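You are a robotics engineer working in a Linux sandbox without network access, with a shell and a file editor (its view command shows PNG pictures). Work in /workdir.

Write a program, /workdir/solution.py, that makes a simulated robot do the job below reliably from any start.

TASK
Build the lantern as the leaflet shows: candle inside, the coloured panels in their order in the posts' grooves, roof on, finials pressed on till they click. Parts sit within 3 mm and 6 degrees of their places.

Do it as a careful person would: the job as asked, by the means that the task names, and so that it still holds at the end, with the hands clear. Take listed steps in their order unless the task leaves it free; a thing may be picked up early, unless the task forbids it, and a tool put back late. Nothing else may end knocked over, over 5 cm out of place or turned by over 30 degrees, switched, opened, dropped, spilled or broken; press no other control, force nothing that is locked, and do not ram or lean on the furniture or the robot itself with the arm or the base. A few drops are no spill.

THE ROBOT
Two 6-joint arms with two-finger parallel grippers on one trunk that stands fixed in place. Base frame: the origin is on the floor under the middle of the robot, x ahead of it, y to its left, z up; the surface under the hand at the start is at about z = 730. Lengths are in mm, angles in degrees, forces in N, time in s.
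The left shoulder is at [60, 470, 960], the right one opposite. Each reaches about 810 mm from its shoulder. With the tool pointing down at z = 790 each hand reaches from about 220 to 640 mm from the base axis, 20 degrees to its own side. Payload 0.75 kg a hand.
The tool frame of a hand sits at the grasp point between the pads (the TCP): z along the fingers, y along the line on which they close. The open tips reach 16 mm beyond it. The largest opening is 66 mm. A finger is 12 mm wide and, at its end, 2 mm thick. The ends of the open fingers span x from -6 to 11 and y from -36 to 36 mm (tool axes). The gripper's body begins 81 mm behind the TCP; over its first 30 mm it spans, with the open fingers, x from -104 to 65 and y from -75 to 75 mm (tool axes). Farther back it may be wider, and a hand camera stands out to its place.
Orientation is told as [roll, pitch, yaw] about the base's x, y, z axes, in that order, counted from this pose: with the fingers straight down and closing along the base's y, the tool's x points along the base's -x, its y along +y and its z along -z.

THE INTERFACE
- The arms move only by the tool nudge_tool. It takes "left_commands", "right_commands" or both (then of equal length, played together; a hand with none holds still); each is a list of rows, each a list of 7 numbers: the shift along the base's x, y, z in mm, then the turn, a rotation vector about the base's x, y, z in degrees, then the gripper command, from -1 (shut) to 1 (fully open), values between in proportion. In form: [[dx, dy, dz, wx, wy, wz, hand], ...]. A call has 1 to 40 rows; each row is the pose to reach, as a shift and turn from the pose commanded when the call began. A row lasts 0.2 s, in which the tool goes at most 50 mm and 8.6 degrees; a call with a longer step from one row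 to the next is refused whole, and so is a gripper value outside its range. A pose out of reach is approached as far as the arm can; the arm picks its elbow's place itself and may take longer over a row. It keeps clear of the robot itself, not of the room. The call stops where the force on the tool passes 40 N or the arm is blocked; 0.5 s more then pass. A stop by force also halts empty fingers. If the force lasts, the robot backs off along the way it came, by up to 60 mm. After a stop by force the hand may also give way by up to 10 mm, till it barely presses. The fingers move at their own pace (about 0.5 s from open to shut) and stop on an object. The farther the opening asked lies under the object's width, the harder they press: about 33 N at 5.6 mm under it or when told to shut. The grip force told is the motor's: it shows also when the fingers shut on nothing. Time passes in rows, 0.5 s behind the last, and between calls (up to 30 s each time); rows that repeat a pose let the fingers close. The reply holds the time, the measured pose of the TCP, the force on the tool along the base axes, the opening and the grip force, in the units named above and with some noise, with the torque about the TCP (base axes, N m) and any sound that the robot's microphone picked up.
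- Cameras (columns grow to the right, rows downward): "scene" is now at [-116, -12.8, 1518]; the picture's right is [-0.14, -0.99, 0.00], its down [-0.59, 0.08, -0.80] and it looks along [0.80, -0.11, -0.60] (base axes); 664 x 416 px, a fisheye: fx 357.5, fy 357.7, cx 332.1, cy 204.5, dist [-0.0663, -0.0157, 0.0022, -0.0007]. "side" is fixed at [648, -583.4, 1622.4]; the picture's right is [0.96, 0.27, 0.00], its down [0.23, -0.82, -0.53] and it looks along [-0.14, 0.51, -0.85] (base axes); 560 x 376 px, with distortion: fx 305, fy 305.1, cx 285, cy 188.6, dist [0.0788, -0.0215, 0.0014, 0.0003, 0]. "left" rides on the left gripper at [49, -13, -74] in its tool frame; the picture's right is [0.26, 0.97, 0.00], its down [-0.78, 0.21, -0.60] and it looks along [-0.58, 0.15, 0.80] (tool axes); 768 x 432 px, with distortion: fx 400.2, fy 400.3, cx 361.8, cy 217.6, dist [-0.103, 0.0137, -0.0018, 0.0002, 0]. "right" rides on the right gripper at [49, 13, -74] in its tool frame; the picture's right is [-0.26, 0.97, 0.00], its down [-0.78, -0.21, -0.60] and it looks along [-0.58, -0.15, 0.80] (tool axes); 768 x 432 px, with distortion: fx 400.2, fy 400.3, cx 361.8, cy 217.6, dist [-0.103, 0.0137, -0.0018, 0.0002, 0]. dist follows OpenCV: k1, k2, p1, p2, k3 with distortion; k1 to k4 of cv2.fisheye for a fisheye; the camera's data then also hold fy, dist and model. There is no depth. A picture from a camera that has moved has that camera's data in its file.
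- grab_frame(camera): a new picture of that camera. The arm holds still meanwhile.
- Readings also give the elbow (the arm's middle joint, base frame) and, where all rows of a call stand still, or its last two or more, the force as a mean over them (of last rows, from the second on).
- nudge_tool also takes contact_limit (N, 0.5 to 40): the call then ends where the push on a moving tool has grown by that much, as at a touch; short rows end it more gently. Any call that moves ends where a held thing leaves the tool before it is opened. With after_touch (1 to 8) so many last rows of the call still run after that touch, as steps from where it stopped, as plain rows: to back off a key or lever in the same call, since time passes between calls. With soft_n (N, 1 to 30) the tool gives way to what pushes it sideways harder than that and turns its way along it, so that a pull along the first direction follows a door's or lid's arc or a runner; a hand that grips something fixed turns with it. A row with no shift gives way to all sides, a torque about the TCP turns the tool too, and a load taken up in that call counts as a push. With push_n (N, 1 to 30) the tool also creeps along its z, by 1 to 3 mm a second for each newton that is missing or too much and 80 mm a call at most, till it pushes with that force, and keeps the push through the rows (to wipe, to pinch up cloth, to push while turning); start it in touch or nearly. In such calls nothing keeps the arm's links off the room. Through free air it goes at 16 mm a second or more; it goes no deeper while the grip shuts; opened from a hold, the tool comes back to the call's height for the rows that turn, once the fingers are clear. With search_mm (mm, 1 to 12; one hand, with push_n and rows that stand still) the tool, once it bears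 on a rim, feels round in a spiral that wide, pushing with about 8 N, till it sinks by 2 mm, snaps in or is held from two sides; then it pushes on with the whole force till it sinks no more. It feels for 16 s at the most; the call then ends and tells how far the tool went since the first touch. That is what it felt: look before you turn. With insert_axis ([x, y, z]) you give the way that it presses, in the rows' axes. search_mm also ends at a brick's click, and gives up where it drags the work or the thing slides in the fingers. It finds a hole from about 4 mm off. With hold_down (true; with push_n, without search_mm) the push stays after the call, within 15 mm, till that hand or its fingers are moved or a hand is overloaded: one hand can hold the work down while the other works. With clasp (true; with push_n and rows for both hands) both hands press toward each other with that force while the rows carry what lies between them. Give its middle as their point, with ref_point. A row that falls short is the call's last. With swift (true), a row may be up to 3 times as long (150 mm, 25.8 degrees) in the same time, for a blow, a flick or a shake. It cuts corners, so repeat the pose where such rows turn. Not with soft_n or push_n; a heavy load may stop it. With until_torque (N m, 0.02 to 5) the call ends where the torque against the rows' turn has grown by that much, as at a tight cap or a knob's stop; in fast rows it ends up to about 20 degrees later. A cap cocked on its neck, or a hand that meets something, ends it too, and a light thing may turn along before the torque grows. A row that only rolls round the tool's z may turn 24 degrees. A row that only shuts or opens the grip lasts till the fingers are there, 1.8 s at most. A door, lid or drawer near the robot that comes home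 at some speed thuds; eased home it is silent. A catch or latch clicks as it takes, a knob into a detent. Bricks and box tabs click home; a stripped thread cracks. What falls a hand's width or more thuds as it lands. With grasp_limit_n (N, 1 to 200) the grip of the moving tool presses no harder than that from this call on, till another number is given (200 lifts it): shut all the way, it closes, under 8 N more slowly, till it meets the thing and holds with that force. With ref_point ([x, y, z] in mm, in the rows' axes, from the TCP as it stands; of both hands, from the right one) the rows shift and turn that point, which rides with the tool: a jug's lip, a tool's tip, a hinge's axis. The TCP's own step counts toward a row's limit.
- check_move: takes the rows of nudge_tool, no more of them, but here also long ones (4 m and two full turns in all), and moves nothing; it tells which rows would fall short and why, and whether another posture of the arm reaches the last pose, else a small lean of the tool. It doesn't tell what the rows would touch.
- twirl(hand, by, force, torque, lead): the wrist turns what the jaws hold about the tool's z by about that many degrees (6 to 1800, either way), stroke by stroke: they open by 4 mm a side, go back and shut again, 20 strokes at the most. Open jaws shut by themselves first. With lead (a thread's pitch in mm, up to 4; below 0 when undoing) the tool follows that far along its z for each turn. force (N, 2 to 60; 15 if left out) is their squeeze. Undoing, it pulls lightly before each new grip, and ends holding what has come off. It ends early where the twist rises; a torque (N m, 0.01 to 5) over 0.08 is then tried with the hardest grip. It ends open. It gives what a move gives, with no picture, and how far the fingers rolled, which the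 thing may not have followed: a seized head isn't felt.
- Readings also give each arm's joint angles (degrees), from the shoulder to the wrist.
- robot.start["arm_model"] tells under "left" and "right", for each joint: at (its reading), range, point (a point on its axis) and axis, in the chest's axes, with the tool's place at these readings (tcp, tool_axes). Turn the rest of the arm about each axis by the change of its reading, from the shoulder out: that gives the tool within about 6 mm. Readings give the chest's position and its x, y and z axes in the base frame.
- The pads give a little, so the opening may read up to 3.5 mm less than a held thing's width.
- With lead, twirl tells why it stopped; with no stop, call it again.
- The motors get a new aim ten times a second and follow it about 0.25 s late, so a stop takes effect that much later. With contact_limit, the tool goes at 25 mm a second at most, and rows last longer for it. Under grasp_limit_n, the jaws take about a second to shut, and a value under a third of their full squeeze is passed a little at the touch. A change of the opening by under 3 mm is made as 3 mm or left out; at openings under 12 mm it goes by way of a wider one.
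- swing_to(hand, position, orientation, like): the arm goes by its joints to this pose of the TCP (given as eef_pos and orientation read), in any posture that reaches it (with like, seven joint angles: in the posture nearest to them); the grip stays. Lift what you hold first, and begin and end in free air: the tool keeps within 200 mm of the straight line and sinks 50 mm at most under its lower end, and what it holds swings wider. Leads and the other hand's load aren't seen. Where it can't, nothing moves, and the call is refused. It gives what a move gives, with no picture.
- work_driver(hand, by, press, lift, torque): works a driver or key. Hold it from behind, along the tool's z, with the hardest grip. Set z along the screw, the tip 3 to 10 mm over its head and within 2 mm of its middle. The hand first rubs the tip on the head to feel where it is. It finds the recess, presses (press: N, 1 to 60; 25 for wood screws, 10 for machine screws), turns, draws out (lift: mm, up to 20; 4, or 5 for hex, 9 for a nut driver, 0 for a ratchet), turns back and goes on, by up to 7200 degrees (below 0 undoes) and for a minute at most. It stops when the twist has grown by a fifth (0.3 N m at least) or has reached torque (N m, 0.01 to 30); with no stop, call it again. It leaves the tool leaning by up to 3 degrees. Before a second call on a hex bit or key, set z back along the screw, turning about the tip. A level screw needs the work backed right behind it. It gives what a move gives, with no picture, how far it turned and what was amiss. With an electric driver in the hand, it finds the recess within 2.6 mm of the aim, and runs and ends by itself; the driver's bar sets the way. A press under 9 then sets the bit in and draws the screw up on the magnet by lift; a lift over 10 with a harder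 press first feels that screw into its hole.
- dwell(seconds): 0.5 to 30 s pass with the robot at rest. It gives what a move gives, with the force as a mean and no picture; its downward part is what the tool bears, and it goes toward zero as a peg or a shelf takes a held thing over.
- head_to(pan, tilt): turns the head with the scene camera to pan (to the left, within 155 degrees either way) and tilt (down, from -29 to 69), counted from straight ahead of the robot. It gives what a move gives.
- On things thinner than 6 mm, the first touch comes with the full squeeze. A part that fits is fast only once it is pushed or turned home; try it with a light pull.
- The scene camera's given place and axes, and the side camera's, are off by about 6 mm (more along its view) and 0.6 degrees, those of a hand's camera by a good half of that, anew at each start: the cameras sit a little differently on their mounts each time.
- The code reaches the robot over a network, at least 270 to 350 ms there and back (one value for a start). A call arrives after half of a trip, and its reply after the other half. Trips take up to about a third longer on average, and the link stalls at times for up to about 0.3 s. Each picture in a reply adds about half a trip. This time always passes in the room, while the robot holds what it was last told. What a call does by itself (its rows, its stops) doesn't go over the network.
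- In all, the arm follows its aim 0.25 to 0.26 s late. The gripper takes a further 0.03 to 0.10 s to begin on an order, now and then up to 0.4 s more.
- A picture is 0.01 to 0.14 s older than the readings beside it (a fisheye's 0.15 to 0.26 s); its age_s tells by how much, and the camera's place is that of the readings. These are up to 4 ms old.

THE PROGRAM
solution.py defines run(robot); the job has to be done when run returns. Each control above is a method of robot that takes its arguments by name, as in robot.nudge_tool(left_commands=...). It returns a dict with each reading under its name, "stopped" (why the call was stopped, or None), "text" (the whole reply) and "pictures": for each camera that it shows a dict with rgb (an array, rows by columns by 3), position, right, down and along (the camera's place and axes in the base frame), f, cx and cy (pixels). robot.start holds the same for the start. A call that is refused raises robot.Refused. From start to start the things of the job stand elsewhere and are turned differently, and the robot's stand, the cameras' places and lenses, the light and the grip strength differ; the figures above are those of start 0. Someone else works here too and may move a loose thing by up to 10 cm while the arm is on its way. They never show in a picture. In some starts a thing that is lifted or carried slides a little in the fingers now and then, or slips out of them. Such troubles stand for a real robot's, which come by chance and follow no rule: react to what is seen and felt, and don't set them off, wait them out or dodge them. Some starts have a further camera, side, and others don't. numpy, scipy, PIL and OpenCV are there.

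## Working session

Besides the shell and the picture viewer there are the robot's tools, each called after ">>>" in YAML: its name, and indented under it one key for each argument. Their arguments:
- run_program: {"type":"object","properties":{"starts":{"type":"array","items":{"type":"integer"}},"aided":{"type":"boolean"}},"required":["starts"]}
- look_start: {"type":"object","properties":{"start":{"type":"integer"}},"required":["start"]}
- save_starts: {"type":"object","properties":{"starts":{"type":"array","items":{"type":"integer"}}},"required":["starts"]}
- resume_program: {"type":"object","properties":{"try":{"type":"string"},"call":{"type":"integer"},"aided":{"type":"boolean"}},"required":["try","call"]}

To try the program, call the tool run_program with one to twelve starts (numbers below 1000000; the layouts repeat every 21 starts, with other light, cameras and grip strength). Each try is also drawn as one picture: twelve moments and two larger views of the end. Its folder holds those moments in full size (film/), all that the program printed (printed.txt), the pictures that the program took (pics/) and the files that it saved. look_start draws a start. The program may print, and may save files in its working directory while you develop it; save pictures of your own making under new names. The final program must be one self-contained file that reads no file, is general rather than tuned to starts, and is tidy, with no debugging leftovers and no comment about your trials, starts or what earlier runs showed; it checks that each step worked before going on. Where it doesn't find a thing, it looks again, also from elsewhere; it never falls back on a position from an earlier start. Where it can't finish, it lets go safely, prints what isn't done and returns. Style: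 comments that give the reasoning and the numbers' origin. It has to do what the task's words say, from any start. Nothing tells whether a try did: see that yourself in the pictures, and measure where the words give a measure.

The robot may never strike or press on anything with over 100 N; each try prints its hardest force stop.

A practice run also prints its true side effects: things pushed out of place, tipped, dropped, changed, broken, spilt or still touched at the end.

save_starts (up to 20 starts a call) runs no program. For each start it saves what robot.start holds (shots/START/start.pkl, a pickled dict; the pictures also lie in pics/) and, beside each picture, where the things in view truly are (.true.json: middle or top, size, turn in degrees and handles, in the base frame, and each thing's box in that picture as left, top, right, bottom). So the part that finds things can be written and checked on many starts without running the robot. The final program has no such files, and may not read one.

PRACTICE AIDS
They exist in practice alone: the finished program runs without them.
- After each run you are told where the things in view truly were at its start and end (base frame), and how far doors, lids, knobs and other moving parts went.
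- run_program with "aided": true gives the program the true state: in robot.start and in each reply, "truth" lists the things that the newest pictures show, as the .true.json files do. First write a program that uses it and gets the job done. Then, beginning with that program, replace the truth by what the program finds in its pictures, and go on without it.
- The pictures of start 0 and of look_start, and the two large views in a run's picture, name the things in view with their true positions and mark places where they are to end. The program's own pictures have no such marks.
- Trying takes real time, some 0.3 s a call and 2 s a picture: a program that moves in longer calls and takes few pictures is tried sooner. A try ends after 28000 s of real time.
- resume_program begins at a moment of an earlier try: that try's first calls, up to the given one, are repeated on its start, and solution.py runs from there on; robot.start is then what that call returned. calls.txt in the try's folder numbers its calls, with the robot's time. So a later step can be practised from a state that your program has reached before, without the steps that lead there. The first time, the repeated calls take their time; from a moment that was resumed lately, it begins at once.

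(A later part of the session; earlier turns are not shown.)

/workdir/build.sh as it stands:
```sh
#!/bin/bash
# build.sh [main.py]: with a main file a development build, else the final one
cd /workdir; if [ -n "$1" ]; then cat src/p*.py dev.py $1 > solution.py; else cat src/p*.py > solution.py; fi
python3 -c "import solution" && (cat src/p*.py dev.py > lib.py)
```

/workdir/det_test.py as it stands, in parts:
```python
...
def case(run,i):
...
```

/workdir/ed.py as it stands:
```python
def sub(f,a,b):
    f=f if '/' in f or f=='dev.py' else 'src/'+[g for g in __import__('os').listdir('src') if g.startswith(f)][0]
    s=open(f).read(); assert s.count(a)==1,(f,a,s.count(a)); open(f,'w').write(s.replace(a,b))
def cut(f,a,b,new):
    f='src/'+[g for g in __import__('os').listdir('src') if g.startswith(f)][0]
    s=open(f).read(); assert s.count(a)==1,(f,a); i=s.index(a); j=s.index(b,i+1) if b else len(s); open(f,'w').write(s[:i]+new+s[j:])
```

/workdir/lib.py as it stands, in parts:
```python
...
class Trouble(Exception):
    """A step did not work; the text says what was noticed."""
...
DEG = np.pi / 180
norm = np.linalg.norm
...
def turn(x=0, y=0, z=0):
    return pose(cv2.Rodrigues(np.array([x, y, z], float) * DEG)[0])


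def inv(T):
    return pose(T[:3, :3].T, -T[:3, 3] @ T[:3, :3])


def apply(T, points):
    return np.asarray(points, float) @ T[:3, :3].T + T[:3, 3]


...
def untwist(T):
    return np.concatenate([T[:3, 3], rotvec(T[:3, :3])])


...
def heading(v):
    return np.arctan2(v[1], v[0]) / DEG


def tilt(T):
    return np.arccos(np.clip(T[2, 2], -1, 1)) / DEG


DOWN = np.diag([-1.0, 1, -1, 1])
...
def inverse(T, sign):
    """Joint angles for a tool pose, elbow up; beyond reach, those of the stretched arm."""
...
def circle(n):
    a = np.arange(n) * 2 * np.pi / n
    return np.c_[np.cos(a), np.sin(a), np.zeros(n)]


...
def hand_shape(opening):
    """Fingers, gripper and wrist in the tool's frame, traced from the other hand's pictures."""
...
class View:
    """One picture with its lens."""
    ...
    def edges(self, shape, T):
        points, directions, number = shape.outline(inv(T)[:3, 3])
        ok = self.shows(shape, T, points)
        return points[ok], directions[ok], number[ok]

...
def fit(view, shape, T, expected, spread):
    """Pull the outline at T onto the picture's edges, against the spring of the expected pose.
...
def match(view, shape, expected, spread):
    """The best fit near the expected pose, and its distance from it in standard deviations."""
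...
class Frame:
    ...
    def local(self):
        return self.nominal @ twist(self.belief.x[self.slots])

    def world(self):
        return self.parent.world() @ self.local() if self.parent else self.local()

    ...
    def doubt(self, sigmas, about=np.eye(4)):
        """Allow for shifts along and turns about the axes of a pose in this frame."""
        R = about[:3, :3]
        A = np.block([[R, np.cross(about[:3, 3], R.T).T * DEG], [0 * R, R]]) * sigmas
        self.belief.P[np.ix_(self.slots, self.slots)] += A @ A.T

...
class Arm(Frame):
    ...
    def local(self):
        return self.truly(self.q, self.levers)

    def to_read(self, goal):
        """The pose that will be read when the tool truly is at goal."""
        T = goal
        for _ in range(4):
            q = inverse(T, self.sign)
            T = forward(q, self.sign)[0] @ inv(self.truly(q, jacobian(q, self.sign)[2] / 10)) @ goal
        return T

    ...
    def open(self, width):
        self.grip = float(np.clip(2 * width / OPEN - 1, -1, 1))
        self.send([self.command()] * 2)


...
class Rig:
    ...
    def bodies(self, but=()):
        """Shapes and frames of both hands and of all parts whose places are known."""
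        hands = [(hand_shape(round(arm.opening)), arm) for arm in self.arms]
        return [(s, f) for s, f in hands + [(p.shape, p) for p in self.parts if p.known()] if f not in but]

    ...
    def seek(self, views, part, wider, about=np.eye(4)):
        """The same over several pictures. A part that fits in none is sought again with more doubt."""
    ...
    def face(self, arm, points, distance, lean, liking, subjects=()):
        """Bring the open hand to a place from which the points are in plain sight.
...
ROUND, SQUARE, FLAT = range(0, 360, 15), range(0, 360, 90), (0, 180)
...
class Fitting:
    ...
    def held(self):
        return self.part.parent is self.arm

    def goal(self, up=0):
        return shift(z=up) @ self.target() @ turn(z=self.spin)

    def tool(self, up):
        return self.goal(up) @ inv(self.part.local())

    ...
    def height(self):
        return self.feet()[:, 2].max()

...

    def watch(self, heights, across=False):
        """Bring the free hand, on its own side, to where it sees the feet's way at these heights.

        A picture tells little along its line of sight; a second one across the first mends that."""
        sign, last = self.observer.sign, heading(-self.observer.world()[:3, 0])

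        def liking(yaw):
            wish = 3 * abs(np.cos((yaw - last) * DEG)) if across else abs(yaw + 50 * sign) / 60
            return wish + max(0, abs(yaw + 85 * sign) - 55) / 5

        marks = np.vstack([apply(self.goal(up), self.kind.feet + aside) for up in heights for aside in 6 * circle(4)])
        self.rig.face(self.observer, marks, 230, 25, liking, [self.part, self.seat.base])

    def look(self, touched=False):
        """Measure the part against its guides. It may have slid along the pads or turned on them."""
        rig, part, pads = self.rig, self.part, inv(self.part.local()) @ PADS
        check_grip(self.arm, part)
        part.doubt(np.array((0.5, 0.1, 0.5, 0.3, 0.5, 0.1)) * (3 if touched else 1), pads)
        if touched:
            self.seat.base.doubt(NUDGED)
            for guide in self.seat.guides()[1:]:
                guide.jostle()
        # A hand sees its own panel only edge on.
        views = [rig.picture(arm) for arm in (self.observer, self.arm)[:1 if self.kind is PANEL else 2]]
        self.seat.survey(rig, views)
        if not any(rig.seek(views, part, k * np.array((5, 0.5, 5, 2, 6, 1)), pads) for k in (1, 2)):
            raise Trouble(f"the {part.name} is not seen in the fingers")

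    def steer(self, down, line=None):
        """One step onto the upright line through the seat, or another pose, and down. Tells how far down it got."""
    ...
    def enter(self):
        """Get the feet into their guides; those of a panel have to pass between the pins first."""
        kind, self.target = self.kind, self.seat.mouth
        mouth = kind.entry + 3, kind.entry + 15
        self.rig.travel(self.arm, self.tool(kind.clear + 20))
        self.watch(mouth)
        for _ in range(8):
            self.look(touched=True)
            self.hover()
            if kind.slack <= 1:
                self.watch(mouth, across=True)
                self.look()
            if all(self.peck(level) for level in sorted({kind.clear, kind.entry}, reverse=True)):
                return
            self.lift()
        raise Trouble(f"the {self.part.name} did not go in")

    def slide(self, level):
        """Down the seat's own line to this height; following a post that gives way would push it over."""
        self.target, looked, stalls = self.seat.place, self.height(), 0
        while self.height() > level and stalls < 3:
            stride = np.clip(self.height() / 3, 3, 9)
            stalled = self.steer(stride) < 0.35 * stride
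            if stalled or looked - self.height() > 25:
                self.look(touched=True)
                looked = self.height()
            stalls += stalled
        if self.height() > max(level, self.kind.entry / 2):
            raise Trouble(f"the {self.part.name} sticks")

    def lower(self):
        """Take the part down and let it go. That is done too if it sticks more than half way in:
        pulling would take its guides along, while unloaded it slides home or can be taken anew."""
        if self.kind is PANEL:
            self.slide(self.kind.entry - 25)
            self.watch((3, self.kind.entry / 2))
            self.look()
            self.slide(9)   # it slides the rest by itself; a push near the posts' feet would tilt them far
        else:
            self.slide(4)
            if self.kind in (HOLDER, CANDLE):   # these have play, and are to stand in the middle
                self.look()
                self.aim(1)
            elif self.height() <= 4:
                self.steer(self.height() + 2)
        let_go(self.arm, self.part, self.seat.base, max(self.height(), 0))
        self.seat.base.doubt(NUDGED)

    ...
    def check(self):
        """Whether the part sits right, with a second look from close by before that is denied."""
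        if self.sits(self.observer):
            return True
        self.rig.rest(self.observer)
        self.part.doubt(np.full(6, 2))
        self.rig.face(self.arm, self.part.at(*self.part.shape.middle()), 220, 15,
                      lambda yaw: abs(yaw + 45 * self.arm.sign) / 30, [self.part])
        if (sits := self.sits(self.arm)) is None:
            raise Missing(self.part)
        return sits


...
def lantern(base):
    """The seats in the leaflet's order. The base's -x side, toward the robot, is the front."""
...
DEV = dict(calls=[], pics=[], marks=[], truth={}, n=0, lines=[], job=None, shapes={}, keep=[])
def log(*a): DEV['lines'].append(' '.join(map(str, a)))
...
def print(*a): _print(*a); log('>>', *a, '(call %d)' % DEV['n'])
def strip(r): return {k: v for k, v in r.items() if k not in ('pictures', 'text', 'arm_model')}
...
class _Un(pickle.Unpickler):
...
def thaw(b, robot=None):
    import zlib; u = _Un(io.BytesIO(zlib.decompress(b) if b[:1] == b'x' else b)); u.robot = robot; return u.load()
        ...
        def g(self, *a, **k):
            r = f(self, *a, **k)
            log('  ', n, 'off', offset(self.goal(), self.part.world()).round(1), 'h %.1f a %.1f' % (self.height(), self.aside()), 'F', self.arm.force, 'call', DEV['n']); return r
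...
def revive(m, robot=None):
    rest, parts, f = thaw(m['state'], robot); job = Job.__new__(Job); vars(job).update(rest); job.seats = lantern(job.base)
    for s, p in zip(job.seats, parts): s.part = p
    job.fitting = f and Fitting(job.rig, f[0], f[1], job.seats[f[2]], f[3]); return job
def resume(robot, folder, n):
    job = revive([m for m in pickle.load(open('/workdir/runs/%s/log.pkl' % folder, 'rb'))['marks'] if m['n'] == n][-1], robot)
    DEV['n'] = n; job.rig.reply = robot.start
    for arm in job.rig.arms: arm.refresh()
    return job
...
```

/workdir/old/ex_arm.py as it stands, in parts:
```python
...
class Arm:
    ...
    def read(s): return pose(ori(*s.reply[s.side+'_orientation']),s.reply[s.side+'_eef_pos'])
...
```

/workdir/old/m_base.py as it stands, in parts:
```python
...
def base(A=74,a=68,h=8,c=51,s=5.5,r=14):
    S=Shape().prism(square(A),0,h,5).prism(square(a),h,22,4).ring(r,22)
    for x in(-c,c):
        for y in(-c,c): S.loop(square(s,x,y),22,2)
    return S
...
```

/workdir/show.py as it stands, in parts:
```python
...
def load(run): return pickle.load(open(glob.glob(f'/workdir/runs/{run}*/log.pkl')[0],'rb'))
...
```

```bash
cd /workdir && cat > st2.py <<'E'
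import sys,glob,re
for pre in sys.argv[1:]:
  for f in sorted(glob.glob(f'runs/{pre}*/dev.txt')):
    blocks=re.split(r'(?m)^== ',open(f).read())
    out=[]
    for b in blocks:
        m=re.match(r'call (\d+) t \d+: (set_in|press_home) (.*)',b)
        if not m: continue
        fs=re.findall(r'pic (\d+) (post|holder|roof): False found (\S+) surprise (\S+) n (\d+)',b)
        if fs: out.append(m[3].strip()[:3]+':'+','.join(f'{a}{k[0]}({c},{d},{n})' for a,k,c,d,n in fs))
    print(f.split('/')[1][:3],f.split('/')[1][9:],' | '.join(out)[:420])
E
python3 st2.py 031_start12 030_start11[45679] 030_start12[2-6]; grep -n "panel: " runs/031_start120/dev.txt | awk '{print $3,$4}' | tr '\n' ' ' | cut -c1-900
```

```text
031 120 gre:113p(0.36,1.7,239) | red:141p(0.75,6.3,240) | roo:144p(0.43,0.5,44),144p(0.31,4.5,42),146p(0.12,0.2,19),146p(0.26,5.7,16) | fin:167p(0.30,0.5,36) | fin:204r(0.77,6.1,374)
031 123 can:29h(0.24,0.4,141) | red:136p(0.50,3.4,241) | roo:139p(0.26,0.3,54),139p(0.25,0.3,54) | fin:161r(0.73,5.7,182)
031 127 gre:111p(0.18,1.6,232) | yel:122p(0.50,1.5,159),122p(0.50,1.3,154),123p(0.41,1.7,205),123p(0.41,1.2,197) | roo:138p(0.13,0.8,53),138p(0.09,4.7,63),144p(0.41,0.8,93) | fin:173r(0.77,5.7,326)
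030 114 gre:98p(0.23,2.0,246) | roo:127p(0.28,0.4,62),127p(0.26,3.6,73),133p(0.13,2.5,21),133p(0.20,1.4,20),145p(0.21,0.9,26),145p(0.20,2.9,17),153p(0.25,1.0,200),153p(0.33,0.9,97),153p(0.36,2.7,129),159p(0.42,1.2,106),159p(0.17,0.8,128) | fin:214p(0.42,1.6,130)
030 115 blu:96p(0.39,1.9,386) | gre:119p(0.65,6.5,167),119p(0.35,2.4,181) | fin:177r(0.48,2.0,103)
030 116 pos:39p(0.39,1.8,300),45p(0.34,2.5,301),47p(0.41,2.3,294),49p(0.44,1.7,289) | pos:89p(0.72,6.5,238) | blu:102p(0.42,4.0,230) | roo:139p(0.32,1.4,64),139p(0.28,2.5,79),145p(0.16,2.9,31),145p(0.13,2.0,31),147p(0.11,0.1,24),147p(0.09,0.2,24) | fin:169r(0.49,1.2,222) | fin:179p(0.84,6.2,38),185p(0.79,6.6,30),187p(0.43,3.9,29)
030 117 blu:109p(0.71,7.5,213),109p(0.71,9.0,245) | gre:121p(0.20,1.4,244) | roo:147p(0.16,1.2,61),147p(0.23,2.2,59)
030 119 
030 122 blu:90p(0.87,6.4,197) | red:123p(0.48,0.7,41),123p(0.50,0.5,41) | roo:129p(0.10,0.1,22),129p(0.12,6.3,20)
030 123 roo:139p(0.26,1.1,28),139p(0.22,3.2,31) | fin:168p(0.44,1.3,147)
030 124 roo:124p(0.50,1.1,70),124p(0.45,2.6,72),130p(0.00,2.8,4) | fin:139r(0.76,5.2,414)
030 125 yel:104p(0.81,7.8,232) | roo:129p(0.07,0.2,46),129p(0.06,1.8,33),129r(0.76,6.5,389),130r(0.72,7.0,159) | fin:159r(0.41,0.7,252)
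030 126 blu:90p(0.36,1.5,293) | gre:108p(0.73,6.5,201) | roo:138p(0.28,0.3,27),138p(0.31,4.3,33)
86 blue 86 red 86 green 86 yellow 87 blue 88 blue 89 blue 90 blue 91 blue 92 blue 93 blue 94 blue 95 blue 96 blue 97 green 97 red 98 green 99 green 100 green 101 green 102 green 103 green 104 green 105 green 106 green 107 green 108 green 109 green 110 green 111 green 112 green 113 green 114 yellow 114 red 115 yellow 116 yellow 117 yellow 118 yellow 119 yellow 120 yellow 121 yellow 122 yellow 123 yellow 124 yellow 125 red 126 red 127 red 128 red 129 red 130 red 131 red 132 red 133 red 134 red 135 red 136 red 137 red 138 red 139 red 140 red 141 red 
```

```bash
cd /workdir && cat ed.py det_test.py | head -60; cat > vw.py <<'E'
import sys,glob,pickle,re
from lib import *
import lib
class Done(Exception): pass
def chosen(rig,f):
    got={}
    def trav(arm,T,o=None): got['T']=T
    rig.travel=trav
    f(); return got['T']
def count(rig,view,obs,T,fit,h):
    eye=inv(T@obs.camera.local()); P=fit.goal(h); H=fit.tool(h)
    view.cover=[(s,eye@f.world()) for s,f in rig.bodies([obs,fit.arm,fit.part])]+[(hand_shape(66),eye@T),(hand_shape(3),eye@H)]
    n=len(view.edges(fit.part.shape,eye@P)[0]); nb=len(view.edges(fit.seat.base.shape,eye@fit.seat.base.world())[0]) if 0 else 0
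    view.cover=[(s,eye@f.world()) for s,f in rig.bodies([obs,fit.arm,fit.part,fit.seat.base])]+[(hand_shape(66),eye@T),(hand_shape(3),eye@H)]
    return n,len(view.edges(fit.seat.base.shape,eye@fit.seat.base.world())[0])
for pre in sys.argv[1:]:
  for d in sorted(glob.glob(f'runs/{pre}*')):
    L=pickle.load(open(d+'/log.pkl','rb')); M=L['marks']; out=[]
    for m,m2 in zip(M,M[1:]):
        if not re.match('set_in .* panel',m['text']): continue
        job=revive(m); fit=job.fitting; rig=job.rig
        if not fit.held(): continue
        p=[p for p in L['pics'] if m['n']<p['n']<=m2['n']][0]
        view=View(dict(p['meta'],rgb=cv2.imdecode(p['png'],1)))
        r2=thaw(p['state']); fit.observer.q=getattr(r2,fit.observer.side).q
        fit.target=fit.seat.place
        fit.arm.q=inverse(fit.arm.to_read(fit.tool(85)),fit.arm.sign)
        t=time.process_time()
        T=chosen(rig,fit.watch_pane if hasattr(fit,'watch_pane') else lambda: fit.watch((3,57)))
        out.append('%s %s yaw %4.0f lean %2.0f %s %.0fs'%(fit.part.name[0],fit.observer.side[0],heading(-T[:3,0]),tilt(T@DOWN),[count(rig,view,fit.observer,T,fit,h) for h in (60,0)],time.process_time()-t))
    print(d[5:],*out,sep='\n   ')
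E
./build.sh x0.py; python3 vw.py 031_start118 031_start120 031_start127
```

```text
def sub(f,a,b):
    f=f if '/' in f or f=='dev.py' else 'src/'+[g for g in __import__('os').listdir('src') if g.startswith(f)][0]
    s=open(f).read(); assert s.count(a)==1,(f,a,s.count(a)); open(f,'w').write(s.replace(a,b))
def cut(f,a,b,new):
    f='src/'+[g for g in __import__('os').listdir('src') if g.startswith(f)][0]
    s=open(f).read(); assert s.count(a)==1,(f,a); i=s.index(a); j=s.index(b,i+1) if b else len(s); open(f,'w').write(s[:i]+new+s[j:])
from lib import *
from builtins import print
from show import load, rgb
import glob,os,tl,sys
def case(run,i):
    L=load(run) if isinstance(run,str) else run; p=L['pics'][i]; rig=thaw(p['state']); v=View(dict(p['meta'],rgb=rgb(p)))
    v.camera=dict(scene=rig.head,left=rig.left.camera,right=rig.right.camera)[p['cam'][0]]
    for q in rig.parts:
        if 'known' in vars(q): q.lost=not vars(q).pop('known'); q.searches=0
        if q.kind is PANEL: q.shape=panel_shape(dict(r=RED,g=GREEN,b=BLUE,y=BRASS)[q.name[0]])
    if not hasattr(rig,'whole'): rig.whole=Frame(rig.belief)
    rig.spots=SPOTS; rig.surveyed=True
    DEV['truth']=p['truth'] or []; DEV['lines'].clear()
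    return rig,vTraceback (most recent call last):
  File "/workdir/vw.py", line 31, in <module>
    print(d[5:],*out,sep='\n   ')
    ~~~~~^^^^^^^^^^^^^^^^^^^^^^^^
TypeError: print() got an unexpected keyword argument 'sep'
```

```bash
cd /workdir && sed -i 's/^import lib$/from builtins import print/' vw.py && python3 vw.py 031_start118 031_start120 031_start127
```

```text
031_start118
   b l yaw  -90 lean 40 [(205, 294), (194, 294)] 0s
   g l yaw  -90 lean 30 [(116, 100), (45, 100)] 1s
   g r yaw   60 lean 30 [(250, 267), (171, 267)] 0s
   y l yaw  -45 lean 30 [(242, 384), (145, 384)] 0s
   r l yaw  -45 lean 30 [(265, 412), (183, 412)] 0s
031_start120
   b l yaw  -90 lean 40 [(266, 322), (235, 322)] 0s
   g l yaw  -90 lean 30 [(116, 100), (33, 100)] 0s
   y l yaw  -45 lean 30 [(226, 406), (130, 406)] 0s
   r l yaw  -60 lean 30 [(237, 413), (139, 413)] 0s
031_start127
   b l yaw  -90 lean 40 [(246, 312), (232, 312)] 0s
   g l yaw  -75 lean 30 [(117, 85), (35, 85)] 0s
   y l yaw  -45 lean 30 [(226, 391), (126, 391)] 0s
   r l yaw  -45 lean 30 [(231, 388), (164, 388)] 0s
```

```bash
cd /workdir && python3 - <<'E'
from ed import *
cut('p6','    def watch(self','    def look(self','''    def watch(self, marks, across=None):
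        """Bring the free hand, on its own side, to where it sees these points, if may be across this heading."""
        sign = self.observer.sign

        def liking(yaw):
            wish = abs(yaw + 50 * sign) / 60 if across is None else 3 * abs(np.cos((yaw - across) * DEG))
            return wish + max(0, abs(yaw + 85 * sign) - 55) / 5

        self.rig.face(self.observer, marks, 230, 25, liking, [self.part, self.seat.base])

    def watch_mouth(self, across=None):
        self.watch(np.vstack([apply(self.goal(self.kind.entry + up), self.kind.feet + aside)
                              for up in (3, 15) for aside in 6 * circle(4)]), across)

    def watch_pane(self):
        """Edge on, or behind its neighbour, a panel shows too little to be steered or judged."""
        self.watch(apply(self.goal(), [(x, 0, z) for x in (-30, 0, 30) for z in (10, 50, 90)]), heading(self.goal()[:3, 0]))

''')
sub('p6','''        mouth = kind.entry + 3, kind.entry + 15
''','')
sub('p6','''        self.watch(mouth)
''','''        self.watch_mouth()
''')
sub('p6','''            if kind.slack <= 1:
                self.watch(mouth, across=True)
''','''            if kind.slack <= 1:   # a picture tells little along its line of sight; one across it mends that
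                self.watch_mouth(across=heading(self.observer.world()[:3, 0]))
''')
sub('p6','''            self.watch((3, self.kind.entry / 2))
''','''            self.watch_pane()
''')
E
./build.sh x0.py;  python3 vw.py 031_start118 031_start120 031_start127
```

```text
031_start118
   b l yaw  -90 lean 40 [(222, 293), (194, 293)] 0s
   g l yaw -135 lean 40 [(212, 356), (146, 356)] 0s
   g r yaw   45 lean 20 [(256, 247), (159, 247)] 0s
   y l yaw  -90 lean 20 [(282, 158), (169, 158)] 0s
   r l yaw  -30 lean 30 [(269, 416), (188, 416)] 0s
031_start120
   b l yaw  -90 lean 40 [(289, 322), (235, 322)] 0s
   g l yaw -135 lean 50 [(215, 336), (135, 336)] 1s
   y l yaw  -90 lean 20 [(269, 224), (153, 224)] 0s
   r l yaw  -30 lean 20 [(270, 416), (164, 416)] 0s
031_start127
   b l yaw  -90 lean 40 [(263, 311), (231, 311)] 0s
   g l yaw -135 lean 50 [(212, 338), (140, 338)] 1s
   y l yaw  -90 lean 10 [(265, 316), (162, 316)] 0s
   r l yaw  -30 lean 30 [(254, 416), (186, 416)] 0s
```

```bash
cd /workdir && python3 - <<'E'
from ed import *
sub('p6','''        self.part.doubt(np.full(6, 2))
''','''        # The first look may have been mistaken, so the seat is kept within the doubt.
        self.part.doubt(2 + np.abs(untwist(inv(self.part.world()) @ self.goal())) / 2)
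''')
cut('p6','    def slide(self','    def lower(self','''    def slide(self, level):
        """Down the seat's own line to this height; following a post that gives way would push it over."""
        self.target, looked, unspent = self.seat.place, self.height(), 0
        while self.height() > level and unspent < 10:
            stride = np.clip(self.height() / 3, 3, 9)
            stalled = self.steer(stride) < 0.35 * stride
            if stalled or looked - self.height() > 25:
                self.look(touched=True)
                looked = self.height()
            unspent += stalled * stride
        if self.height() > max(level, self.kind.entry / 2):
            raise Trouble(f"the {self.part.name} sticks")

''')
E
./build.sh x0.py; cat > t1.py <<'E'
from det_test import *
rig,v=case('031_start118',106)
base=rig.parts[0]; g=[p for p in rig.parts if p.name=='green panel'][0]
seat=[s for s in lantern(base) if s.name=='green panel'][0]
G=min((base.world()@seat.ideal@turn(z=s) for s in FLAT),key=lambda G:norm(untwist(inv(g.world())@G)))
print(untwist(inv(g.world())@G))
g.doubt(np.abs(untwist(inv(g.world())@G))/2)
rig.seek([v],base,(8,8,.3,0,0,4)); rig.seek([v],g,np.full(6,3)); print(*DEV['lines'],sep='\n')
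print(untwist(inv(g.world())@G))
E
python3 t1.py
```

```text
[ -1.99  -0.39 -13.84   1.9   -1.09  -2.86]
   pic -1 whole: True found 0.53 surprise 2.3 n 670 move [-1.8 -0.6  1.5  0.2 -0.4  0.2] 
   pic -1 base: True found 0.91 surprise 2.4 n 61 move [-1.3  0.6 -0.1 -0.   0.2 -0.6] 
   pic -1 green panel: True found 0.85 surprise 3.2 n 219 move [ -2.9  -2.1 -14.8   1.1  -1.4  -3.4] 
[0.99 0.91 0.74 0.83 0.34 0.62]
```

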